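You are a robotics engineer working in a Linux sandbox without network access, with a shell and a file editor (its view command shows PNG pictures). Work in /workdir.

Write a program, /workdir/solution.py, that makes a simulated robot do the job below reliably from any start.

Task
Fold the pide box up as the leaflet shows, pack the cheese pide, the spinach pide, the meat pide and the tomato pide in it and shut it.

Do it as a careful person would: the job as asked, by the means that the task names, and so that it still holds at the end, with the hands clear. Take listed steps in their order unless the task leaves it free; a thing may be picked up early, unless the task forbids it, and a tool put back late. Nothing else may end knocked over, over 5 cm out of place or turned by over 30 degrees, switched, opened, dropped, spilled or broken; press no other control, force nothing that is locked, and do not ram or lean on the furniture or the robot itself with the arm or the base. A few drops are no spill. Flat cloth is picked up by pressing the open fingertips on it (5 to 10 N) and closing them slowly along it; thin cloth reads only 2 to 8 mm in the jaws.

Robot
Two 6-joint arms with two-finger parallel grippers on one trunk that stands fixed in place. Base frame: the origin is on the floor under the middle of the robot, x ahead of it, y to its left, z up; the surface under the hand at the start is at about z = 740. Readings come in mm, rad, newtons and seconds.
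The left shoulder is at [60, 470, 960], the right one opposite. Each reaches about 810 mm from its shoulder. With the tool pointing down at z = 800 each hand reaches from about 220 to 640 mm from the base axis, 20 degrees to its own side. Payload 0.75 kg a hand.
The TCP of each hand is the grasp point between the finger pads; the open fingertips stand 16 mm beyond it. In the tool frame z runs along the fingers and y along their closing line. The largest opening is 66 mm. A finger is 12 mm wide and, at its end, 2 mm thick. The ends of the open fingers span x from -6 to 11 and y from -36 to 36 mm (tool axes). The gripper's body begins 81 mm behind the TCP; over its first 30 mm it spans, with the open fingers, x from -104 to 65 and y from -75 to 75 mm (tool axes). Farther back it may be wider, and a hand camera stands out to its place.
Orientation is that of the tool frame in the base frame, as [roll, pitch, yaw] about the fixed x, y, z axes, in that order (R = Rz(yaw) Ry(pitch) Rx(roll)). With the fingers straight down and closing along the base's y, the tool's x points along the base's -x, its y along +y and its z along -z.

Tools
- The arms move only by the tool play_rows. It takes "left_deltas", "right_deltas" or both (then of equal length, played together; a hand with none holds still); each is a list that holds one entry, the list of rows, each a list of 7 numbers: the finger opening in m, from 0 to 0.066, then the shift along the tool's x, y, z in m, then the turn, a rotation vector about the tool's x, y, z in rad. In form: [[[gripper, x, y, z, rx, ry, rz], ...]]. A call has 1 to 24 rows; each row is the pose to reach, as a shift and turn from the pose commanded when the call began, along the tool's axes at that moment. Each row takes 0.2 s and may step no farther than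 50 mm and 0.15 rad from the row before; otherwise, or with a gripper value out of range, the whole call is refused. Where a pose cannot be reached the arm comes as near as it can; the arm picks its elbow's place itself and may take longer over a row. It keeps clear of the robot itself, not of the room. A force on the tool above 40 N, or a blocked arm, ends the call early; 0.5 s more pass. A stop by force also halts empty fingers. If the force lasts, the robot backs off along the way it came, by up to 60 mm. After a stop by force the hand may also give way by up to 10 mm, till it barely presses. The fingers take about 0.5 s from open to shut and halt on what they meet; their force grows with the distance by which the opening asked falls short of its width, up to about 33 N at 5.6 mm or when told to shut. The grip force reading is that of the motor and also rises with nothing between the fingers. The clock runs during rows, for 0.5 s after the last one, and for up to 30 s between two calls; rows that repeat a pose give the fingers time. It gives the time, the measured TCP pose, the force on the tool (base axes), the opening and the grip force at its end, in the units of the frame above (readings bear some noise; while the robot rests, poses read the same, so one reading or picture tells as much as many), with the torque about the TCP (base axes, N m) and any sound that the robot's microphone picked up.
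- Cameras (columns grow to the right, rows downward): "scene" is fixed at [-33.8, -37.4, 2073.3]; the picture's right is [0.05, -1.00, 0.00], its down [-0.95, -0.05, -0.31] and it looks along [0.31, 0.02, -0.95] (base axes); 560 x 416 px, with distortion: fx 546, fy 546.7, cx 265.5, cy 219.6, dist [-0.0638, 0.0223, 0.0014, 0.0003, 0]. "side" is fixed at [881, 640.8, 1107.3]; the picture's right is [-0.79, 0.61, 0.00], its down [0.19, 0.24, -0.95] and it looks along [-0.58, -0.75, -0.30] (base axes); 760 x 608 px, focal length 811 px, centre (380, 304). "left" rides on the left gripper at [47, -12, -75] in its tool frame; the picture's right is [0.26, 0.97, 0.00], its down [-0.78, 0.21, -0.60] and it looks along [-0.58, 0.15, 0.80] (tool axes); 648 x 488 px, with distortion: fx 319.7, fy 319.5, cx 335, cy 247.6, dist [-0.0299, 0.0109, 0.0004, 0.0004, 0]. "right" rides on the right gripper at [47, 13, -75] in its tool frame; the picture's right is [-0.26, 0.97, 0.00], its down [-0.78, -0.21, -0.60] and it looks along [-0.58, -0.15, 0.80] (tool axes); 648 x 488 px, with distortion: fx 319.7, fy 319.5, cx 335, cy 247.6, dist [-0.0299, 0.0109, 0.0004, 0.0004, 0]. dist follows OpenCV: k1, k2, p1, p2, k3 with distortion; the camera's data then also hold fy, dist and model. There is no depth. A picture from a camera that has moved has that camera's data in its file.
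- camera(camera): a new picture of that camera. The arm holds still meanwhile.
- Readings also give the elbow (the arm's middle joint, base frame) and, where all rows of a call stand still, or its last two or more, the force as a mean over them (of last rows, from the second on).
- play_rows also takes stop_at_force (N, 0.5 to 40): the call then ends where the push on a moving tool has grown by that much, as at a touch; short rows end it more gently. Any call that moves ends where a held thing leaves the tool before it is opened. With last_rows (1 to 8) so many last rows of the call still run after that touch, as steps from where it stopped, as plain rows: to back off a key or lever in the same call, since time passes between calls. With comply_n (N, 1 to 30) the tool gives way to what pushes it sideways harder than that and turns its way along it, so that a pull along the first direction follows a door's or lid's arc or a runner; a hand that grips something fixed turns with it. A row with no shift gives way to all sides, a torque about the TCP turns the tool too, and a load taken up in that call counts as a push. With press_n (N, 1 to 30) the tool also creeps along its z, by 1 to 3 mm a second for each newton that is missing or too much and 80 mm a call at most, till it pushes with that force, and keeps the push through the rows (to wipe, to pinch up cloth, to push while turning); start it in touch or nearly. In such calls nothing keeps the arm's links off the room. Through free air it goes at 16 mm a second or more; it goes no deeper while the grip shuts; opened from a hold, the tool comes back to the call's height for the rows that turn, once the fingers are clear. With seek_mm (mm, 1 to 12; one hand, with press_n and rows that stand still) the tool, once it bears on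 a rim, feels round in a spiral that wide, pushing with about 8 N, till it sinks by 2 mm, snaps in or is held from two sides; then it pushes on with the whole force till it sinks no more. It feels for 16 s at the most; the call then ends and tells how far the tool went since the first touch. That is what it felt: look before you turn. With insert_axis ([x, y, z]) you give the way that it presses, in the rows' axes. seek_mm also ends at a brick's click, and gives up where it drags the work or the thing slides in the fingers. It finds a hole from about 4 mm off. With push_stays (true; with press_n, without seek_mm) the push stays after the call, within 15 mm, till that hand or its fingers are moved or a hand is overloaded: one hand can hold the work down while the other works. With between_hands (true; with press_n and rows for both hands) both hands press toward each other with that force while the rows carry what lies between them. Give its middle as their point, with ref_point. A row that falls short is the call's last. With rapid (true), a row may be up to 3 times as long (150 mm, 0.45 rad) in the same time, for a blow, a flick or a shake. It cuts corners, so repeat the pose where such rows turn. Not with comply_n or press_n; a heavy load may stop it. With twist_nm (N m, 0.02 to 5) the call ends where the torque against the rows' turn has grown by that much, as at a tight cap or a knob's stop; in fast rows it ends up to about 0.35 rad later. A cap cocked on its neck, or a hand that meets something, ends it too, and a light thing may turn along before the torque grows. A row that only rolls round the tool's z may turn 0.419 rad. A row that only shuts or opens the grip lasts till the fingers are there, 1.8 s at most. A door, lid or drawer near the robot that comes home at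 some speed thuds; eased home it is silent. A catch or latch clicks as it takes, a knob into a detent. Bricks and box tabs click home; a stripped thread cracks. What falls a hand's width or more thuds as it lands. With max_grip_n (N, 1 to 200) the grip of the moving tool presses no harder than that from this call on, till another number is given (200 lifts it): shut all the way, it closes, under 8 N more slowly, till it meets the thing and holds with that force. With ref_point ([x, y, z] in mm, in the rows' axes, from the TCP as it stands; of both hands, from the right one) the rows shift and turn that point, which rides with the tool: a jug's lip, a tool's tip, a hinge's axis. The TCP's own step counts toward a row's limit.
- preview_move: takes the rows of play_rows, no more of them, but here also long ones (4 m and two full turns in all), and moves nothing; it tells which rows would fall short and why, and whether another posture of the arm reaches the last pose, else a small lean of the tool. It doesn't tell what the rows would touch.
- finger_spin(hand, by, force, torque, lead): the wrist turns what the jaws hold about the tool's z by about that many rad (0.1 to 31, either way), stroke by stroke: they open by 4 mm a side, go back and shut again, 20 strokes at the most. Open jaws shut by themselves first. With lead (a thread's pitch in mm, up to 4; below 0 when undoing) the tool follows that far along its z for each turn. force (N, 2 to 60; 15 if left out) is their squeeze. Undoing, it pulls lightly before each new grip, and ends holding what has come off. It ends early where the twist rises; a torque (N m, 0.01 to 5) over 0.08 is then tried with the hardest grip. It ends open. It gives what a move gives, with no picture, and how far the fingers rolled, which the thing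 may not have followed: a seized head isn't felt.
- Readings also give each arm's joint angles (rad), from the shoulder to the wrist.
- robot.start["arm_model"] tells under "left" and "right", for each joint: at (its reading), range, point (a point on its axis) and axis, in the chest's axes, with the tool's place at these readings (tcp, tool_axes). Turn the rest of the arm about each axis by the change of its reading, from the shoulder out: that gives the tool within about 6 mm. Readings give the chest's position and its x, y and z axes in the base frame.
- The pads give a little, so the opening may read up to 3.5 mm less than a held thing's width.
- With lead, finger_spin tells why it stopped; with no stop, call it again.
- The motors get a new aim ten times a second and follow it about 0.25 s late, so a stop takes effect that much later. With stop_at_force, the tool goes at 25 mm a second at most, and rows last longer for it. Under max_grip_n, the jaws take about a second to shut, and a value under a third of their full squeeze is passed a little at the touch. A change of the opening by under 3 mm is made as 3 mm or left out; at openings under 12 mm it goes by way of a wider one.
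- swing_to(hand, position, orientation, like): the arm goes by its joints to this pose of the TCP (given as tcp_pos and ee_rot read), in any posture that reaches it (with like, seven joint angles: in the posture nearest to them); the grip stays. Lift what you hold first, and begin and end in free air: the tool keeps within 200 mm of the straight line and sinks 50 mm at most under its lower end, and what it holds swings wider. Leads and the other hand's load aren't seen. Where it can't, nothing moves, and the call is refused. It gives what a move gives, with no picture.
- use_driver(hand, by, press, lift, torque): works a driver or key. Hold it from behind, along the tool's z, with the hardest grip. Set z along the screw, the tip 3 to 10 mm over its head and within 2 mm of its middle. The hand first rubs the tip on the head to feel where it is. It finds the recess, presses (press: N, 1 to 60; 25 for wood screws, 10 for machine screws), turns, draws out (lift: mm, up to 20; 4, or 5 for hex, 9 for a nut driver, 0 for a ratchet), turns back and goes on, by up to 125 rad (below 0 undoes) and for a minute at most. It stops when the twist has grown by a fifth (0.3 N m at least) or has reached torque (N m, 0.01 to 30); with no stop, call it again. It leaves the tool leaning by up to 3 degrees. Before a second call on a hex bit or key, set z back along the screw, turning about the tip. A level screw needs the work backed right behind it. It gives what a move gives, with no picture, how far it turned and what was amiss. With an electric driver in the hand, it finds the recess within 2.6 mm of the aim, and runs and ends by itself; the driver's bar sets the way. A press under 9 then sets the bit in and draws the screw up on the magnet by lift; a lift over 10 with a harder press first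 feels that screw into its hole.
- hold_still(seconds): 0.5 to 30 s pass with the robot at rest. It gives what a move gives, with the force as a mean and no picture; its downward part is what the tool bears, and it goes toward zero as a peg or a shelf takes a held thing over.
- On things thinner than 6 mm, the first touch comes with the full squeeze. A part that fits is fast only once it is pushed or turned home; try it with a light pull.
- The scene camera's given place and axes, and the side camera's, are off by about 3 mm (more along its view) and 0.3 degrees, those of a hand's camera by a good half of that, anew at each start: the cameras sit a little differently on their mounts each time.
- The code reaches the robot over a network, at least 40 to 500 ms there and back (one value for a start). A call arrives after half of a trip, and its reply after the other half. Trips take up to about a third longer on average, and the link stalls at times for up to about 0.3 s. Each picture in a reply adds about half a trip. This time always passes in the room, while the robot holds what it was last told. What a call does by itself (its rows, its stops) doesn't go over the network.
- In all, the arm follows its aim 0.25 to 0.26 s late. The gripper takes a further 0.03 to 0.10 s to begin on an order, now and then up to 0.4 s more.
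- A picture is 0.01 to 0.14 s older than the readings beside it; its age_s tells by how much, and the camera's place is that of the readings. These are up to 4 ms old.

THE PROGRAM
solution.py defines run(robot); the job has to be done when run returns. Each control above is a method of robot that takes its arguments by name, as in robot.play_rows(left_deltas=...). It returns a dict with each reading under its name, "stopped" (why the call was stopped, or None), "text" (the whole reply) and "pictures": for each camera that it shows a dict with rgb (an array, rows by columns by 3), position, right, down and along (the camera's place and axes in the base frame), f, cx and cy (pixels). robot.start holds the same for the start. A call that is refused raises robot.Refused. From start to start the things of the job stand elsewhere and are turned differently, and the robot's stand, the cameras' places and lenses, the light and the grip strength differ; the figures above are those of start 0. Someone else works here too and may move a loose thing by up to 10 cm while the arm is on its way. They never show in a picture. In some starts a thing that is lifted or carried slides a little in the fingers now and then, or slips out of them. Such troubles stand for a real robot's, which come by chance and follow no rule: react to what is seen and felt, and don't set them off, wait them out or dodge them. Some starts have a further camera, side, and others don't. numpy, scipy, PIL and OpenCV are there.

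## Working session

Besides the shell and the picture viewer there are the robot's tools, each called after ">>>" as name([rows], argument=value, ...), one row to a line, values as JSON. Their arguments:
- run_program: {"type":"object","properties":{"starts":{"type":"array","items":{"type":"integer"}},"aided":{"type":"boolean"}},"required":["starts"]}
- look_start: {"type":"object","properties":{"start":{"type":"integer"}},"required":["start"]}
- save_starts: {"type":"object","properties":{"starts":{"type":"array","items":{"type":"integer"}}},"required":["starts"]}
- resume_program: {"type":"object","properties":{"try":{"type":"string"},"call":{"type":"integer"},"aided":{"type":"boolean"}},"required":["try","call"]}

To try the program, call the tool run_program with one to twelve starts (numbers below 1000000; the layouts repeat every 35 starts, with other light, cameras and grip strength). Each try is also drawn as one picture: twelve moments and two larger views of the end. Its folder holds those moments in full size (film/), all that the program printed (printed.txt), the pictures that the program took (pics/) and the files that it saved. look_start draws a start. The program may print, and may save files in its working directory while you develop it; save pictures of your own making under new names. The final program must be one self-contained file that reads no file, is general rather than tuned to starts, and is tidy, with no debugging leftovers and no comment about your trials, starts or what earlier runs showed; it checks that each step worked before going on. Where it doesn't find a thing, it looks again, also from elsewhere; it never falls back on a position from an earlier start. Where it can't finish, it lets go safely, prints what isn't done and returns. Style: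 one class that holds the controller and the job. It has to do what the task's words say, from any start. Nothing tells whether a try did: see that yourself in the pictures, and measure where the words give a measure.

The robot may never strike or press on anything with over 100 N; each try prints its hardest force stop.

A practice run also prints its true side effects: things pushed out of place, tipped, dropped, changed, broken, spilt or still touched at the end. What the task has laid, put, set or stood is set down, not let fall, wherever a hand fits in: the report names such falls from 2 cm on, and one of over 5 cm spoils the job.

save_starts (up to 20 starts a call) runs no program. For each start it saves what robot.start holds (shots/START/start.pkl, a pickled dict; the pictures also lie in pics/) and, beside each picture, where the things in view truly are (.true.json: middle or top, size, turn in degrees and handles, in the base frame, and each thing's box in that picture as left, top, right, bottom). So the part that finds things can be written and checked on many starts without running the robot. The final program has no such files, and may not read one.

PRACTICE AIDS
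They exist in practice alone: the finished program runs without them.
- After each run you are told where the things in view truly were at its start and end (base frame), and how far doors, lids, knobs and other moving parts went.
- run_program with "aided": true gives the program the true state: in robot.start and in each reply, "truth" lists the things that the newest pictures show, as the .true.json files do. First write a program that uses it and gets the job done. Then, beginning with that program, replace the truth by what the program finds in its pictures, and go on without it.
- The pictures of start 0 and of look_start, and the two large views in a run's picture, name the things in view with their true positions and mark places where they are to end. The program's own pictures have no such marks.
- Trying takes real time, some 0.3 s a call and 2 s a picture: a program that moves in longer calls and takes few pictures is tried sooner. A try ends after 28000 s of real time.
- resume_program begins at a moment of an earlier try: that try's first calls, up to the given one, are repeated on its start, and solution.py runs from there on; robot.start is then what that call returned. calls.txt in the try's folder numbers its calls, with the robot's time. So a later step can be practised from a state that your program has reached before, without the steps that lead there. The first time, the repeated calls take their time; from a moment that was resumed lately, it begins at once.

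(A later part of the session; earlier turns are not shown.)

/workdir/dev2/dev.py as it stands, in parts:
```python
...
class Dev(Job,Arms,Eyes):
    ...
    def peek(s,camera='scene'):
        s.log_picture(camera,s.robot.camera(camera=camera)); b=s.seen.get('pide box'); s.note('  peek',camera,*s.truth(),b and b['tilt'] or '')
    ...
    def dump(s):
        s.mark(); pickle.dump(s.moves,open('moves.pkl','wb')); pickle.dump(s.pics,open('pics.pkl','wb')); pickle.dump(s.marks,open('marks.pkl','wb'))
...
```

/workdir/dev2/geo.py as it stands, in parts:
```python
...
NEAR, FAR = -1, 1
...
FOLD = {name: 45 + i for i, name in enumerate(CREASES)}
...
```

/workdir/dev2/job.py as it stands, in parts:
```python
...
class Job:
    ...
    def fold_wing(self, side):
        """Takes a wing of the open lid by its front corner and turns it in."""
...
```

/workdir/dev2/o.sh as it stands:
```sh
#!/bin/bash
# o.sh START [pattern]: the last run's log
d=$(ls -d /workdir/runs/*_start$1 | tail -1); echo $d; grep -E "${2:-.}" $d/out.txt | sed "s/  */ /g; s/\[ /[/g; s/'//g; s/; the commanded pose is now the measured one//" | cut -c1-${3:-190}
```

View /workdir/runs/063_start29/film.png

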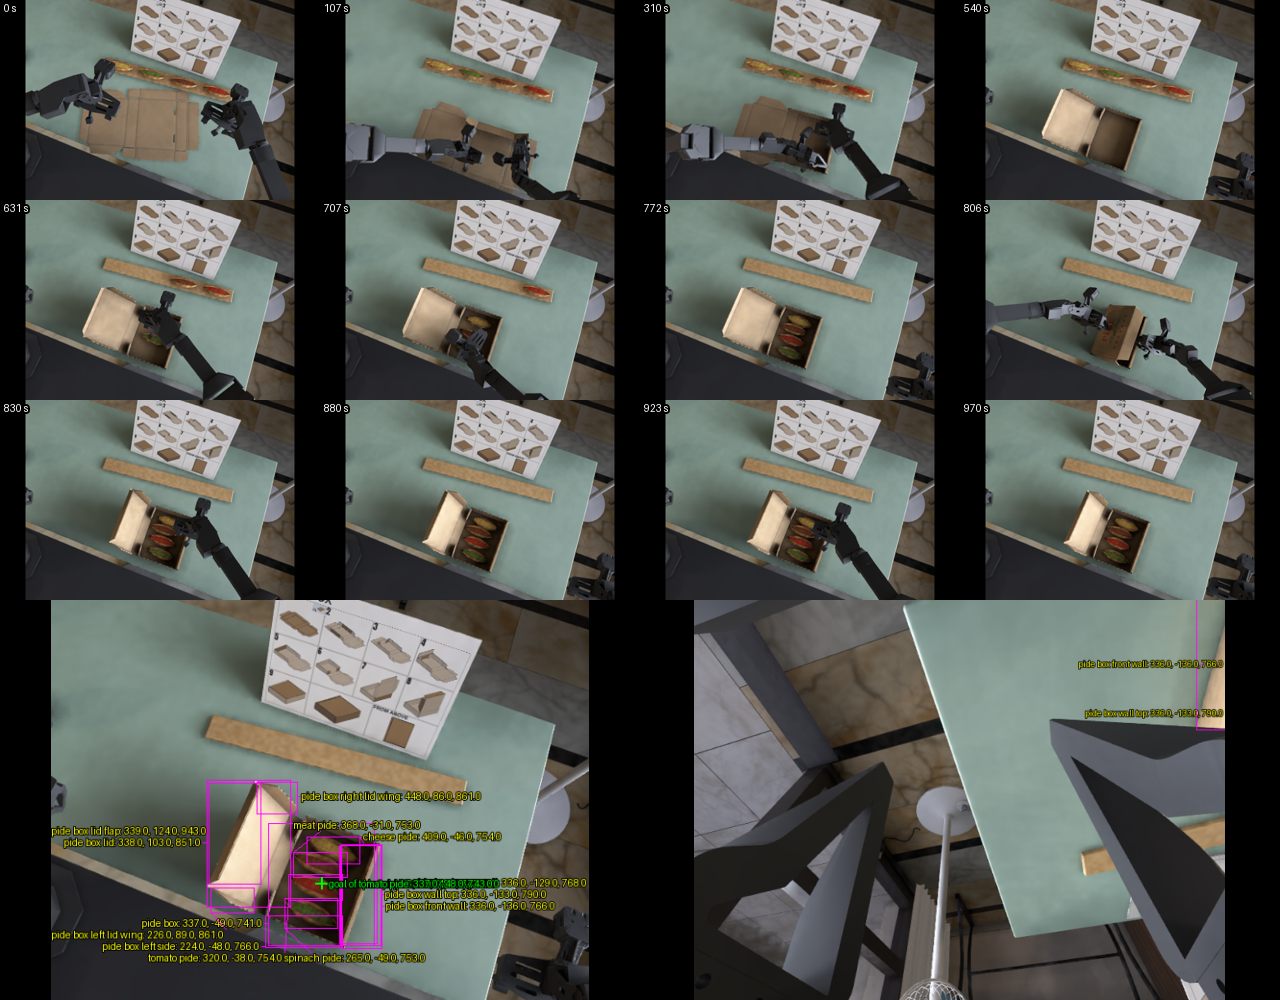

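```bash
cd /workdir/runs/063_start29; ls film pics | tail -60 | tr '\n' ' '; grep -E "^\[(39[6-9]|40[0-9]) " out.txt | cut -c1-250; python - <<'EOF'
import pickle,sys,cv2,numpy as np
sys.path.insert(0,'/workdir/dev2')
P=pickle.load(open('pics.pkl','rb')); ims=[]
for p in P:
    if p['n'] in (403,410,413,425) and p['camera']=='scene':
        ims.append(cv2.resize(p['picture']['rgb'][170:370,150:370,::-1],None,fx=2.8,fy=2.8,interpolation=cv2.INTER_CUBIC))
        print(p['n'],{k[9:]:v.get('now') for k,v in p['seen'].items() if 'now' in v})
cv2.imwrite('/tmp/v.png',np.vstack([np.hstack(ims[:2]),np.hstack(ims[2:4])]))
EOF
```

```text
431_scene.json 431_scene.png 434_scene.json 434_scene.png 436_right.json 436_right.png 438_scene.json 438_scene.png 439_scene.json 439_scene.png 441_scene.json 441_scene.png 443_scene.json 443_scene.png 450_scene.json 450_scene.png 453_scene.json 453_scene.png 455_scene.json 455_scene.png 464_scene.json 464_scene.png 465_scene.json 465_scene.png 467_scene.json 467_scene.png 469_scene.json 469_scene.png 470_right.json 470_right.png 476_right.json 476_right.png 479_scene.json 479_scene.png 492_scene.json 492_scene.png 493_scene.json 493_scene.png 495_scene.json 495_scene.png 497_scene.json 497_scene.png 510_scene.json 510_scene.png 511_scene.json 511_scene.png 513_scene.json 513_scene.png 515_scene.json 515_scene.png 516_right.json 516_right.png 522_right.json 522_right.png 525_scene.json 525_scene.png 538_scene.json 538_scene.png 539_scene.json 539_scene.png [396 763s]   see right ok 96/0 tip [-40.5 -31.5 121.6] moved [ 0.4 -0.5  0.9] box [344.7 -12.9   1.5] err [3.8 4.7 0.1] FW90 WT86 IW90 BW40 LID-4 FLAP62 ns91 nfe89 nbe79 nw85 fs91 ffe90 fbe83 fw82 | true FW90 WT78 IW101 BW37 ns89 nfe90 nbe85 fs89 ffe
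[396 763s]   pide tomato right 0.88 floor 743 [327.7  -6.9   1. ] in box [-16.8   6.4  -0.5] err [3.7 2.1 0. ] ([743.0, 764.0], 0)
[396 763s] MARK pack the tomato pide 396
[398 768s]   swept [ 0. -6.  0.]
[399 768s]   pide cheese scene 0.83 floor 743 [415.7 -13.9  -1. ] in box [70.9 -2.9 -2.5] err [ 2.7 -0.9  1. ] ([743.0, 765.0], 0)
[399 768s]   pide spinach scene 0.90 floor 743 [273.7 -19.9  -2. ] in box [-71.2  -5.1  -3.5] err [3.7 2.1 0. ] ([743.0, 764.0], 0)
[399 768s]   pide meat scene 0.82 floor 743 [375.7   1.1   1. ] in box [31.4 13.2 -0.5] err [3.7 2.1 0. ] ([743.0, 764.0], 0)
[399 768s]   pide tomato scene 0.82 floor 743 [327.7  -7.9   0. ] in box [-16.9   5.4  -1.5] err [ 3.7  1.1 -1. ] ([743.0, 764.0], 0)
[399 768s] MARK see all pides in the tray 399
[401 772s]   swept [ 0. -6.  0.]
[403 778s]   swept [ 0. -6.  0.]
[405 783s] on wall right tip [  0.1 -81.5  53.4] err [0.2 0.5 1.4] rot [ 0.2 -0.4  0.4] F [-3.9 -1.3 16.4] gap 0.0
[409 797s] lid down left tip [ 8.7 42.2 88.7] err [ 8.8 -2.2 19.6] rot [-1.7 -1.  -0.2] F [-9.8 23.6 23.8] gap 51.1
403 {'wall top': 77.7, 'front wall': 89.5, 'inner wall': 101.3, 'right front ear': 89.6, 'left front ear': 89.6, 'right side': 88.6, 'left side': 89.4, 'right back ear': 83.9, 'left back ear': 84.9, 'back wall': 37.2}
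410 {'wall top': 78.0, 'inner wall': 101.0, 'front wall': 90.6, 'lid': 41.3, 'back wall': 91.4, 'right front ear': 90.8, 'left front ear': 90.9, 'right back ear': 111.0, 'left back ear': 111.3, 'lid flap': 54.9}
413 {'wall top': 77.7, 'lid': 41.3, 'back wall': 91.3, 'lid flap': 54.9, 'inner wall': 101.2, 'front wall': 89.5, 'right back ear': 110.9, 'left front ear': 89.9, 'left back ear': 111.2, 'right front ear': 89.6}
425 {'wall top': 77.7, 'left front ear': 89.9, 'front wall': 89.6, 'lid flap': 54.4, 'inner wall': 101.2, 'right front ear': 89.6, 'lid': 20.7, 'left side': 88.5, 'left lid wing': 75.7}
```

View /tmp/v.png

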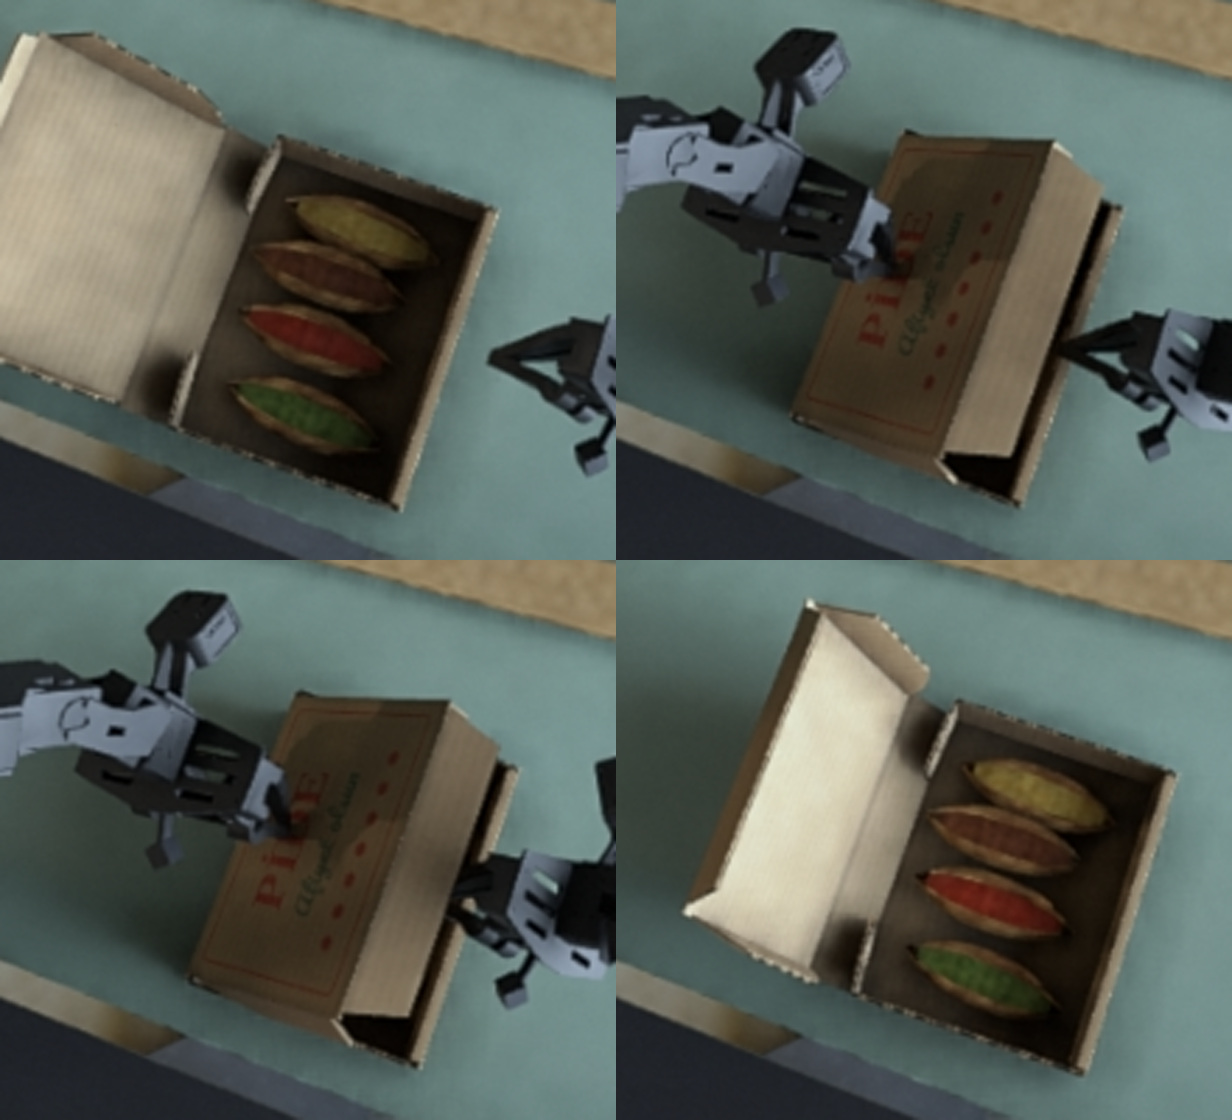

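```bash
cd /workdir/runs; for r in 057_start25 058_start25; do echo $r; grep -vE "settle|CHECK" $r/out.txt | sed "s/  */ /g; s/\[ /[/g; s/rot \[[^]]*\]//; s/ns[0-9]* //; s/ffe[0-9]* //g; s/nfe[89][0-9] //g; s/fs[0-9]* //g" | cut -c1-150 | head -16; done; python - <<'EOF'
import pickle,sys
sys.path.insert(0,'/workdir/dev2')
from dev import *
for r,m in (('056_start25','packed tomato'),('063_start29','see all pides in the tray')):
    M=pickle.load(open(f'/workdir/runs/{r}/marks.pkl','rb'))[m]; print({n:round(M['state'][i]) for n,i in FOLD.items()})
EOF
```

```text
057_start25
[366 671s] on wall right tip [-1.6 -82.3 51.5] err [-1.6 -0.3 -0.5]  F [-3.7 -4.7 16.3] gap 0.0
[369 681s] lid 98 left tip [-1.8 78.7 119.6] err [-1.8 -1.5 0.6]  F [-0.6 -0.5 -0.3] gap 59.8
[370 681s] peek scene [333.9 -13.3 2.1] FW91 WT79 IW100 BW90 LID8 nbe90 nw83 fbe90 fw83 
[371 684s] lid 125 left tip [-0.3 57.2 94.2] err [-0.5 -2.9 2.8]  F [-0.9 1.6 2.6] gap 60.3
[372 684s] peek scene [334.3 -13.2 2.2] FW91 WT79 IW100 BW90 LID35 nbe90 nw83 fbe90 fw83 
[373 686s] lid 142 left tip [-0.4 47.3 83.3] err [-0.6 -3.1 2.7]  F [-1.5 2.5 4.1] gap 57.5
[374 686s] peek scene [334.2 -12.9 2.3] FW91 WT79 IW100 BW90 LID50 FLAP57 nbe90 fbe90 fw86 
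[375 688s] lid 158 left tip [-0.6 41.6 70.1] err [-0.7 -1.7 1. ]  F [-3.3 7.7 6.2] gap 53.6
[376 688s] peek scene [334.3 -13.1 2.3] FW91 WT79 IW100 BW90 LID66 FLAP57 nbe91 fbe91 fw87 
[376 688s] MARK lid down 376
[378 695s] flap pushed right tip [1.7 -64.2 86.9] err [1.6 1.7 0.3]  F [-0.2 -2.9 -1. ] gap 0.0
[379 695s] peek scene [335.1 -14.6 2. ] FW90 WT79 IW100 BW90 LID67 FLAP120 nbe90 fbe90 fw87 
[380 698s] flap in right tip [0.6 -70.6 53.7] err [0.6 3.9 2.7]  F [0.3 -1.4 -0.6] gap 0.0
[380 698s] flap in left tip [0.9 39.2 62. ] err [0.8 -1.8 3.8]  F [-0.1 1.9 7.3] gap 53.4
[381 698s] peek scene [335.1 -16.5 2. ] FW90 WT79 IW100 BW90 LID75 FLAP113 nbe90 fbe90 fw87 
[381 698s] MARK flap in 381
058_start25
[384 703s] peek scene [335.1 -17.6 2. ] FW90 WT79 IW100 BW90 LID78 FLAP96 nbe90 fbe90 fw87 
[385 707s] pressed right tip [-0.6 -82.5 48.2] err [-0.6 -1.6 -3.9]  F [1.1 2.4 23.6] gap 19.6
[386 707s] peek scene [335.1 -18.1 2. ] FW90 WT86 IW94 BW89 LID91 FLAP88 nbe90 fbe90 fw88 
[388 718s] pressed right tip [-0.8 -82.6 48.1] err [-0.7 -1.8 -3.9]  F [1.9 2.7 24.4] gap 19.6
[389 718s] peek scene [335.1 -18.1 2. ] FW90 WT88 IW93 BW89 LID91 FLAP88 nbe90 fbe90 fw88 
[391 720s] peek right [335.3 -30.4 1.6] FW89 WT87 IW92 BW88 LID91 FLAP89 nbe90 fbe90 fw88 
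[393 742s] peek right [335.3 -30.4 1.6] FW89 WT87 IW92 BW88 LID91 FLAP89 nbe90 fbe90 fw88 
[394 742s] peek scene [335.3 -30.4 1.6] FW89 WT87 IW92 BW88 LID91 FLAP89 nbe90 fbe90 fw88 
[394 742s] MARK shut 394
[394 742s] MARK end 394
{'front wall': 89, 'wall top': 87, 'inner wall': 90, 'back wall': 38, 'lid': -2, 'flap': 65, 'near side': 90, 'near front ear': 89, 'near back ear': 91, 'near wing': 84, 'far side': 91, 'far front ear': 89, 'far back ear': 86, 'far wing': 83}
{'front wall': 90, 'wall top': 86, 'inner wall': 90, 'back wall': 40, 'lid': -4, 'flap': 62, 'near side': 91, 'near front ear': 89, 'near back ear': 79, 'near wing': 85, 'far side': 91, 'far front ear': 90, 'far back ear': 83, 'far wing': 82}
```

```bash
cd /workdir/dev2; cat > ../solution.py <<'EOF'
import sys; sys.path.insert(0,'/workdir/dev2')
from dev import *
def run(robot):
    a=Dev(robot,resume=('063_start29','raise the lid')); w=a.wait
    try:
        for side,ts in ((FAR,(30,)),(NEAR,(30,30,30))):
            def wait(s):
                for t in ts: w(t); a.peek('left')
            a.wait=wait; a.fold_wing(side)
        w(30); a.peek('left'); a.peek()
    finally: a.dump()
EOF
```

```text
(no output)
```

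>>> resume_program(try="063_start29", call=226, aided=true)

```text
start 29: the program crashed; ended at 648 s after 31 calls; force stops 0; side effects: pide box is still touched; picture: runs/064_start29/film.png
truly, at the start (base frame, mm): pide box middle [402.0, -2.0, 741.0], turned 18.0 degrees; cheese pide middle [594.0, 255.0, 763.0], turned -82.0 degrees; pide box inside top [401.0, 0.0, 743.0], turned 18.0 degrees; spinach pide middle [608.0, 102.0, 762.0], turned -87.0 degrees; meat pide middle [621.0, -52.0, 762.0], turned -83.0 degrees; tomato pide middle [635.0, -205.0, 763.0], turned -88.0 degrees; pide box inner wall middle [452.0, -159.0, 741.0], turned to -0.0 degrees (shut 90.0, open 0.0); pide box wall top middle [444.0, -134.0, 741.0], turned to -0.0 degrees (shut 90.0, open 0.0); pide box front wall middle [435.0, -108.0, 741.0], turned to -0.0 degrees (shut 90.0, open 0.0); pide box left front ear middle [307.0, -150.0, 741.0], turned to -0.0 degrees (shut 90.0, open 0.0); pide box right front ear middle [565.0, -68.0, 741.0], turned to -0.0 degrees (shut 90.0, open 0.0); pide box left side middle [273.0, -43.0, 741.0], turned to 0.0 degrees (shut 90.0, open 0.0); pide box lid middle [336.0, 204.0, 741.0], turned to 0.0 degrees (shut 90.0, open 0.0); pide box back wall middle [368.0, 104.0, 741.0], turned to -0.0 degrees (shut 90.0, open 0.0); pide box left lid wing middle [216.0, 169.0, 741.0], turned to 0.0 degrees (shut 90.0, open 0.0); pide box left back ear middle [239.0, 62.0, 741.0], turned to 0.0 degrees (shut 90.0, open 0.0)
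truly, at the end (base frame, mm): pide box middle [334.0, -18.0, 741.0], turned 1.0 degrees; cheese pide middle [594.0, 255.0, 763.0], turned -82.0 degrees; pide box inside top [334.0, -16.0, 743.0], turned 1.0 degrees; spinach pide middle [608.0, 102.0, 762.0], turned -87.0 degrees; meat pide middle [621.0, -52.0, 762.0], turned -83.0 degrees; tomato pide middle [635.0, -205.0, 763.0], turned -88.0 degrees; pide box inner wall middle [336.0, -97.0, 767.0], turned to 101.3 degrees (shut 90.0, open 0.0); pide box front wall middle [336.0, -104.0, 766.0], turned to 89.5 degrees (shut 90.0, open 0.0); pide box wall top middle [336.0, -101.0, 790.0], turned to 77.6 degrees (shut 90.0, open 0.0); pide box left side middle [222.0, -20.0, 766.0], turned to 89.2 degrees (shut 90.0, open 0.0); pide box back wall middle [331.0, 88.0, 757.0], turned to 40.0 degrees (shut 90.0, open 0.0); pide box left front ear middle [253.0, -103.0, 766.0], turned to 89.6 degrees (shut 90.0, open 0.0); pide box right side middle [446.0, -15.0, 766.0], turned to 88.6 degrees (shut 90.0, open 0.0); pide box right front ear middle [418.0, -99.0, 766.0], turned to 89.6 degrees (shut 90.0, open 0.0); pide box left back ear middle [247.0, 66.0, 766.0], turned to 85.2 degrees (shut 90.0, open 0.0); pide box right back ear middle [417.0, 70.0, 766.0], turned to 84.4 degrees (shut 90.0, open 0.0)
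truly, parts that move: pide box inner wall turns from 90 (shut) to 0 (open) degrees: -0 at the start, -0 to 123.9 on the way, 101.3 at the end; pide box wall top turns from 90 (shut) to 0 (open) degrees: -0 at the start, -0.6 to 80.3 on the way, 77.6 at the end; pide box front wall turns from 90 (shut) to 0 (open) degrees: -0 at the start, -0.3 to 91.2 on the way, 89.5 at the end; pide box left front ear turns from 90 (shut) to 0 (open) degrees: -0 at the start, -22.2 to 156.7 on the way, 89.6 at the end; pide box right front ear turns from 90 (shut) to 0 (open) degrees: -0 at the start, -0 to 94.1 on the way, 89.6 at the end; pide box left side turns from 90 (shut) to 0 (open) degrees: 0 at the start, -0.1 to 141.8 on the way, 89.2 at the end; pide box lid turns from 90 (shut) to 0 (open) degrees: 0 at the start, -7.9 to 14.4 on the way, -6.8 at the end; pide box back wall turns from 90 (shut) to 0 (open) degrees: -0 at the start, -0.6 to 88.1 on the way, 40 at the end
Traceback (most recent call last):
  File "solution.py", line 11, in run
    finally: a.dump()
             ~~~~~~^^
  File "/workdir/dev2/dev.py", line 84, in dump
    s.mark(); pickle.dump(s.moves,open('moves.pkl','wb')); pickle.dump(s.pics,open('pics.pkl','wb')); pickle.dump(s.marks,open('marks.pkl','wb'))
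                                                           ~~~~~~~~~~~^^^^^^^^^^^^^^^^^^^^^^^^^^^^^^
AttributeError: Can't get local object 'run.<locals>.wait'
```

```bash
cd /workdir/dev2; ./o.sh 29 "peek|see|pinch" 300 | sed 's/np.int64//g; s/rot \[[^]]*\]//; s/ns[0-9]* //g; s/ffe[0-9]* //g; s/nfe[89][0-9] //g; s/fs[0-9]* //g; s/tip.*true/true/'
```

```text
/workdir/runs/064_start29
[228 444s] see left ok 43/8 true FW90 WT78 IW101 BW40 nbe86 ffe90
[230 449s] pinches far wing left tip [139.1 163.4 154.6] err [3.1 0.4 -2.4]  F [2.4 0.4 0.9] gap 2.2
[235 490s] peek left [327.1 -14.7 -1.8] FW90 WT78 IW101 BW52 LID-8 FLAP-9 fw139 1
[235 490s] pinches far wing left tip [90.1 193.7 144.8] err [4.6 13. -5.3]  F [2.3 7.3 -4.1] gap 5.0
[238 496s] see left ok 126/0 true FW90 WT78 IW101 BW40 nbe85 fbe84
[240 501s] see left ok 98/0 true FW90 WT78 IW101 BW40 nbe85 ffe90
[242 506s] pinches near wing left tip [-138.7 161.4 157.5] err [-2.6 -1.7 0.6]  F [-2.9 -0.3 0.5] gap 2.2
[247 547s] peek left [333.8 -18.5 1.9] FW90 WT78 IW101 BW52 LID-7 FLAP-7 nw139 
[249 578s] peek left [334.9 -19. 2. ] FW90 WT78 IW101 BW52 LID-7 FLAP-6 nw139 
[251 609s] peek left [336.1 -19.2 2.4] FW90 WT78 IW101 BW52 LID-7 FLAP-6 nw138 
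[251 609s] pinches near wing left tip [-89.7 182.3 140.9] err [-3.8 1.8 -9.7]  F [-7.7 2.8 -4.4] gap 5.8
[254 615s] see left ok 171/4 true FW90 WT78 IW101 BW40 nbe85 fbe84
[256 647s] peek left [333.8 -17.6 1.3] FW90 WT78 IW101 BW40 nbe85 fbe84 
[257 647s] peek scene [333.8 -17.6 1.3] FW90 WT78 IW101 BW40 nbe85 fbe84 
```

```bash
cd /workdir; grep -E "judge|see|MARK" runs/064_start29/out.txt | cut -c1-260 | tail -30; ls runs/064_start29 runs/064_start29/pics | head -60
```

```text
[228 444s]   see left ok 43/8 tip [123.2 232.3 178.6] moved [-0.7  0.2  1.1] box [331.6 -14.5  -0.4] err [3.3 1.9 0.4] FW89 WT87 IW90 BW41 LID2 FLAP20 ns90 nfe89 nbe87 fs91 ffe90 fbe83 | true FW90 WT78 IW101 BW40 ns90 nfe90 nbe86 fs89 ffe90
[238 496s]   judge [np.int64(146), np.int64(3)]
[238 496s]   see left ok 126/0 tip [107.4 180.4 231.5] moved [-2.6  2.3 -0.7] box [331.8 -15.1  -1.3] err [ 4.2 -0.8  0.5] FW89 WT87 IW90 BW38 FLAP20 ns90 nfe89 nbe87 fs91 ffe90 fbe83 fw82 | true FW90 WT78 IW101 BW40 ns89 nfe90 nbe85 fs89 ffe90 fbe84
[240 501s]   see left ok 98/0 tip [-123.8  240.3  169.3] moved [0.2 0.4 0.9] box [332.  -16.1  -1.4] err [ 4.2 -1.9  0.5] FW89 WT87 IW90 BW41 LID-2 FLAP20 ns90 nfe89 nbe83 fs91 ffe90 fbe83 fw82 | true FW90 WT78 IW101 BW40 ns89 nfe90 nbe85 fs89 ffe90
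[254 615s]   judge [np.int64(183), np.int64(85)]
[254 615s]   see left ok 171/4 tip [-104.5  193.5  224.1] moved [ 5.7  4.8 -0.3] box [334.8 -15.9   1.3] err [0.5 1.7 0.1] FW89 WT87 IW90 BW40 LID-2 FLAP20 ns90 nfe89 nbe84 nw85 fs91 ffe90 fbe83 fw82 | true FW90 WT78 IW101 BW40 ns89 nfe90 nbe85 fs89 ffe90 fbe8
[257 647s] MARK end 257
runs/064_start29:
calls.txt
film
film.png
fit_228_left.jpg
fit_238_left.jpg
fit_240_left.jpg
fit_254_left.jpg
moves.pkl
out.txt
pics
pics.pkl
printed.txt
solution.py

runs/064_start29/pics:
267_scene.json
267_scene.png
269_left.json
269_left.png
277_left.json
277_left.png
280_left.json
280_left.png
282_left.json
282_left.png
291_left.json
291_left.png
294_left.json
294_left.png
297_left.json
297_left.png
300_left.json
300_left.png
303_left.json
303_left.png
304_scene.json
304_scene.png
```

```bash
cd /workdir/dev2; wc -l *.py | tail -30; cat geo.py
```

```text
   205 arms.py
   199 arms_v2.py
    87 dev.py
    35 dry.py
   272 eyes.py
   273 eyes_v2.py
   328 geo.py
   317 geo_v2.py
   803 job.py
   613 job_v1.py
   607 job_v2.py
    11 mont.py
    13 probe.py
    16 t1.py
    12 t2.py
    17 t3.py
    17 t4.py
    12 t5.py
    10 t6.py
    14 t7.py
     4 t8.py
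    14 t9.py
     6 whole.py
  3885 total
import re
from contextlib import suppress

import cv2
import numpy as np
from scipy.ndimage import map_coordinates
from scipy.spatial.transform import Rotation

HANDS = ('left', 'right')
NEAR, FAR = -1, 1
TABLE = 740.0
CARD = 2.9
UP = np.array([0.0, 0.0, 1.0])
DOWN = np.diag([-1.0, 1.0, -1.0])
NO_LOAD = np.zeros(6)


def vec(*values):
    return np.array(values, float)


def unit(v):
    return v / np.linalg.norm(v, axis=-1, keepdims=True)


def turn(vector):
    return cv2.Rodrigues(np.asarray(vector, float))[0]


def rotvec(matrix):
    return Rotation.from_matrix(matrix).as_rotvec()


def about(axis, degrees):
    return turn(np.eye(3)['xyz'.index(axis)] * np.radians(degrees))


def cos_sin(degrees):
    return np.cos(np.radians(degrees)), np.sin(np.radians(degrees))


def steps(first, last, size):
    return np.linspace(first, last, int(np.ceil(abs(last - first) / size)) + 1)[1:]


def tilted(tilt, lean=0, roll=0):
    """Tool axes with the wrist tilted toward -Y and leaned toward +X, after a roll from closing along Y."""
    return about('x', tilt) @ about('y', lean) @ about('z', roll) @ DOWN


def aligned(closing, back):
    """Tool axes that close along one direction, with the wrist as nearly as may be in another."""
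    y = unit(np.array(closing, float))
    z = -unit(back - (back @ y) * y)
    return np.c_[np.cross(y, z), y, z]


# The arms

SHOULDER = {'left': vec(60, 470, 960), 'right': vec(60, -470, 960)}
JOINT_SIGN = {'left': vec(-1, 1, 1, -1, 1, -1), 'right': vec(1, 1, 1, 1, 1, 1)}
UPPER_ARM, FOREARM, WRIST = vec(59.55, 0, 300), 300.0, 199.7
STIFFNESS = vec(170, 280, 330, 60, 150, 15)
FRICTION = vec(0.15, 0.7, 1.2, 0.18, 0.35, 0.02)
STRAIGHTEST = 0.6
LOST_COMMAND = np.diag(vec(5, 5, 5, 15, 15, 15) / 1000) ** 2
TIP = vec(4.5, 0, 15.5)
FINGER_EDGE = np.array([(-14.12, 3.27, -25), (-0.65, -0.23, 14.83), (9.51, -0.08, 14.83), (15.45, 12.98, -15)])
STAND = np.array([(-300, -620, 766), (181, 620, 841)])


def gripper_balls(opening):
    """Balls that cover the gripper, in its own axes."""
    balls = [(vec(-80, 0, -118), 36), (vec(55, 0, -85), 16), (vec(30, 0, -92), 12)]
    for k in (-1, 1):
        balls += [(vec(3.5 - depth / 9, k * (opening / 2 + 1 + depth / 5), 13 - depth), 6 + depth * 0.37)
                  for depth in range(0, 70, 10)]
        balls += [(vec(-8, k * y, -88), 28) for y in (10, max(30, opening / 2 + 20))]
    return balls


def links(hand, q):
    """Tool position and axes, and each joint's axis and place."""
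    waist = turn([0, 0, q[0]])
    upper = waist @ turn([0, q[1], 0])
    fore = upper @ turn([0, q[2], 0])
    rolled = fore @ turn([0, 0, q[3]])
    tool = rolled @ turn([0, q[4], 0]) @ turn([0, 0, q[5]])
    shoulder = SHOULDER[hand]
    elbow = shoulder + upper @ UPPER_ARM
    wrist = elbow + fore[:, 2] * FOREARM
    axes = np.array([UP, waist[:, 1], waist[:, 1], fore[:, 2], rolled[:, 1], tool[:, 2]])
    return wrist + tool[:, 2] * WRIST, tool, axes, np.array([shoulder, shoulder, elbow, wrist, wrist, wrist])


def forward(hand, q):
    return links(hand, q)[:2]


def inverse(hand, position, tool):
    """Joint angles for a tool pose; the elbow is straightened where the pose is out of reach."""
    wrist = position - tool[:, 2] * WRIST - SHOULDER[hand]
    upper, crook = np.linalg.norm(UPPER_ARM), np.arctan2(UPPER_ARM[0], UPPER_ARM[2])
    bend = np.arccos(np.clip((wrist @ wrist - upper ** 2 - FOREARM ** 2) / (2 * upper * FOREARM), -1, 1))
    waist = np.arctan2(wrist[1], wrist[0])
    lift = (np.arctan2(np.hypot(*wrist[:2]), wrist[2]) - crook
            - np.arctan2(FOREARM * np.sin(bend), upper + FOREARM * np.cos(bend)))
    rest = (turn([0, 0, waist]) @ turn([0, lift + bend + crook, 0])).T @ tool
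    return vec(waist, lift, bend + crook, np.arctan2(rest[1, 2], rest[0, 2]),
               np.arccos(np.clip(rest[2, 2], -1, 1)), np.arctan2(rest[2, 1], -rest[2, 0]))


def jacobian(hand, q):
    position, _, axes, places = links(hand, q)
    return np.vstack([np.cross(axes, position - places).T / 1000, axes.T])


def nudged(hand, q, position, tool):
    """The joint angles near q that give a pose near q's."""
    now, axes = forward(hand, q)
    miss = np.r_[(position - now) / 200, rotvec(tool @ axes.T)]
    slope = jacobian(hand, q) * vec(5, 5, 5, 1, 1, 1)[:, None]
    return q + np.linalg.solve(slope.T @ slope + 0.01 * np.eye(6), slope.T @ miss)


def slack(hand, q):
    """How far each joint sags, and how far it trails its command through friction."""
    _, tool, axes, (shoulder, _, elbow, wrist, *_) = links(hand, q)
    weights = ((0.2 * shoulder + 0.8 * elbow, 7.85), ((elbow + wrist) / 2, 8.83), (wrist + tool[:, 2] * 80, 8.83))
    torque = sum(np.cross(place - shoulder, -weight * UP) @ axes[1] for place, weight in weights) / 1000
    return vec(0, 2.17 * torque - 9, 0.5, 0, 1, 0) / 1000, vec(2.8, 6.9 + 1.71 * abs(torque), 7.8, 2.5, 4.7, 2.5) / 1000


# The blank. Its frame: origin under the middle of the base, X away from the robot, Y toward the lid.

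def named(side, part):
    return ('near ' if side == NEAR else 'far ') + part


def cut_blank():
    """Each panel's parent, a point on its crease, the crease's axis, and its outline when flat."""
    def whole(*half):
        return list(half) + [(-x, y) for x, y in reversed(half)]

    panels = {
        'base': (None, (0, 0), (0, 0), whole((111.5, -86.5), (111.5, 86.7))),
        'front wall': ('base', (0, -86.5), (-1, 0), whole((113.6, -134.4), (113.6, -86.5))),
        'wall top': ('front wall', (0, -134.4), (-1, 0), whole((110, -141.2), (110, -134.4))),
        'inner wall': ('wall top', (0, -141.2), (-1, 0), whole((106, -187), (109.3, -141.2))),
        'back wall': ('base', (0, 86.7), (1, 0), whole((110.3, 86.7), (110.3, 134.7))),
        'lid': ('back wall', (0, 134.7), (1, 0), whole((107, 134.7), (108.5, 297.7))),
        'flap': ('lid', (0, 297.7), (1, 0), whole((103.7, 297.7), (92.3, 337.5))),
    }
    for side in (NEAR, FAR):
        wall = named(side, 'side')
        for part, parent, point, axis, outline in (
                ('side', 'base', (111.5, 0), (0, -side), [(111.5, -83.1), (159.6, -83.1), (159.6, 83.1), (111.5, 83.1)]),
                ('front ear', wall, (0, -83.1), (-1, 0),
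                 [(115, -142.6), (146.3, -142.6), (157.7, -121.7), (157.7, -83.1), (115, -83.1)]),
                ('back ear', wall, (0, 83.3), (1, 0),
                 [(113.3, 83.3), (157.3, 83.3), (157.3, 116.7), (147, 137.3), (113.3, 137.3)]),
                ('wing', 'lid', (107, 0), (0, -side),
                 [(107, 140.7), (115, 142.7), (123.3, 148.3), (132.3, 158.3), (139.7, 170), (146, 184.3),
                  (146.3, 276.3), (107, 290.7)])):
            panels[named(side, part)] = (parent, (side * point[0], point[1]), axis,
                                         [(side * x, y) for x, y in outline[::side]])
    return {name: (parent, vec(*point, CARD / 2), vec(*axis, 0), np.array(outline, float))
            for name, (parent, point, axis, outline) in panels.items()}


PANELS = cut_blank()
CREASES = list(PANELS)[1:]


def placed(panel, folds):
    """Shift and turn that take a panel from the flat blank to where these fold angles put it."""
    parent, point, axis, _ = PANELS[panel]
    if parent is None:
        return np.zeros(3), np.eye(3)
    shift, axes = placed(parent, folds)
    fold = turn(np.radians(folds.get(panel, 0)) * axis)
    return shift + axes @ (point - fold @ point), axes @ fold


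def spot(panel, folds, x, y, above=0.0):
    """Where a point of a panel's middle plane is, or a point above its inner face."""
    shift, axes = placed(panel, folds)
    return shift + axes @ vec(x, y, CARD / 2 + above)


def extent(panel):
    """For a panel whose crease runs along X: the crease's Y, the way the panel points, and its free edge's Y."""
    crease, outline = PANELS[panel][1][1], PANELS['inner wall' if panel == 'wall top' else panel][3]
    way = int(np.sign(crease))
    return crease, way, way * np.max(way * outline[:, 1])


def hemmed(wall, hem):
    """Fold angles of the front wall and of the two creases over which its inner wall rolls."""
    top = np.interp(hem, (0, 110, 145, 180), (0, 9, 20, 63))
    return {'front wall': wall, 'wall top': top, 'inner wall': hem - top}


def bent(panel, angle):
    """Fold angles when a panel is lifted by its edge to this angle with the table."""
    if panel == 'flap':
        return {'back wall': max(0, angle - 18), panel: min(angle, 18)}
    wall = max(0, 0.85 * (angle - 15))
    return hemmed(wall, angle - wall) if panel == 'inner wall' else {panel: angle}


def sprung(peak):
    """The angle to which a crease springs back after it has been folded so far."""
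    return 0.57 * (peak - 11)


def along_outline(outline, spacing, margin):
    """Points along the sides of a chain of corners, and the direction of the side at each."""
    points, directions = [], []
    for a, b in zip(outline, outline[1:]):
        length = np.linalg.norm(b - a)
        for distance in np.arange(margin, length - margin, spacing):
            points.append(a + (b - a) * distance / length)
            directions.append((b - a) / length)
    return np.array(points), np.array(directions)


def rim_samples():
    """Points round every panel: panel number, place on the flat blank and outward direction."""
    found = []
    for number, (name, (_, _, _, outline)) in enumerate(PANELS.items()):
        points, directions = along_outline(np.vstack([outline, outline[:1]]), 4, 2.5)
        for (x, y), (dx, dy) in zip(points, directions):
            on_tab = name == 'inner wall' and dx > 0.9 and 40 < abs(x) < 83
            if not on_tab:
                found.append((number, x, y, CARD / 2, dy, -dx, 0))
    found = np.array(found)
    return found[:, 0].astype(int), found[:, 1:4], found[:, 4:]


RIM_PANEL, RIM_POINT, RIM_OUTWARD = rim_samples()


# The cameras. A view is a camera's axes (right, down, along) and its place.

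TINTS = np.arange(-0.3, 0.42, 0.01)
CARD_OVER_TABLE = 0.29


def project(picture, view, points):
    local = (points - view[1]) @ view[0]
    x, y = (local[..., i] / np.maximum(local[..., 2], 1) for i in (0, 1))
    k1, k2, p1, p2, _ = picture.get('dist', np.zeros(5))
    r2 = np.minimum(x * x + y * y, 4)
    scale = 1 + k1 * r2 + k2 * r2 * r2
    x, y = x * scale + 2 * p1 * x * y + p2 * (r2 + 2 * x * x), y * scale + p1 * (r2 + 2 * y * y) + 2 * p2 * x * y
    return np.stack([picture['f'] * x + picture['cx'], picture.get('fy', picture['f']) * y + picture['cy']], -1)


def rays(picture, view, pixels):
    lens = np.array([[picture['f'], 0, picture['cx']], [0, picture.get('fy', picture['f']), picture['cy']], [0, 0, 1]])
    flat = cv2.undistortPoints(np.reshape(pixels, (-1, 1, 2)).astype(float), lens,
                               vec(*picture.get('dist', np.zeros(5)))).reshape(-1, 2)
    return np.c_[flat, np.ones(len(flat))] @ view[0].T


def at_height(picture, view, pixels, z):
    direction = rays(picture, view, pixels)
    return view[1] + direction * ((z - view[1][2]) / np.minimum(direction[:, 2], -1e-3))[:, None]


def told_view(picture):
    left, _, right = np.linalg.svd(np.array([picture['right'], picture['down'], picture['along']], float).T)
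    return left @ right, vec(*picture['position'])


def sample(image, pixels, outside=0.0):
    return map_coordinates(image, [pixels[..., 1], pixels[..., 0]], order=1, cval=outside)


def peak_of(response, offsets):
    """For each row of responses, the offset of its strongest peak, and that peak's height."""
    top, best = response.max(1), response.argmax(1)
    near = np.abs(np.arange(response.shape[1]) - best[:, None]) < 5
    weight = np.clip(response - 0.6 * top[:, None], 0, None) * near
    return weight @ offsets / (weight.sum(1) + 1e-9), top


# What is estimated: errors of the joint readings (lasting, and of the present posture), of the cameras' mounts,
# the blank's place and turn, and its fold angles.

OFFSET = {'left': slice(0, 6), 'right': slice(6, 12)}
DRIFT = {'left': slice(12, 18), 'right': slice(18, 24)}
MOUNT = {'left': slice(24, 30), 'right': slice(30, 36), 'scene': slice(36, 42)}
BOX = slice(42, 45)
FOLD = {name: 45 + i for i, name in enumerate(CREASES)}
STATES = 45 + len(CREASES)
DRIFT_SIZE = vec(1, 2, 2, 2, 3, 2) / 1000


# The pides in the order of packing, each with the hues between which its filling's colour sets in and fades out.
# A hue is the direction, in degrees, of (log red/green, log green/blue).

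FILLINGS = {'cheese': (60, 68, 82, 88), 'spinach': (74, 86, 125, 140), 'meat': (22, 30, 42, 49), 'tomato': (-40, -20, 26, 36)}
CRUST_HUE = 55
TABLE_COLOUR = vec(-0.1, 0.06)
FILLING_SIZE, PIDE_SIZE = vec(104, 23, 16), vec(124, 42, 22)
BOARD = 752.0


# The job. Places of the blank are x, y and turn in degrees.

ATTEMPTS = 4
BARE_TABLE = (225, 465)
WORK_MIDDLE = vec(330, -30, 8)
WORK_PLACE = {FAR: vec(308, -90, 3), NEAR: vec(345, -80, 4.5)}
REAR_WORK_PLACE = vec(332, -15, 0)
PARKED = {'left': (vec(270, 440, 1020), DOWN, 66), 'right': (vec(270, -400, 980), DOWN, 66)}
SIGN = {'left': -1, 'right': 1}
REACH = 568
SURVEY = ((290, 0, 190, 15, 15, -20), (330, 30, 130, 30, 0, -60), (270, 0, 110, 5, 25, 15), (350, -10, 100, 35, -10, -30))
NIPS = ((0.6, 0), (0.1, 0), (0.6, -2.5), (1.2, 2.5))
SLOTS = {'cheese': (30, 76), 'spinach': (-10, -76), 'meat': (-5, 33), 'tomato': (-21, -21)}
SHUT, SPRUNG_OPEN = {'back wall': 89, 'lid': 90}, {'back wall': 50, 'lid': 43}


def apart(place, other):
    return np.abs((place - other) * (1, 1, 3)).max()
```

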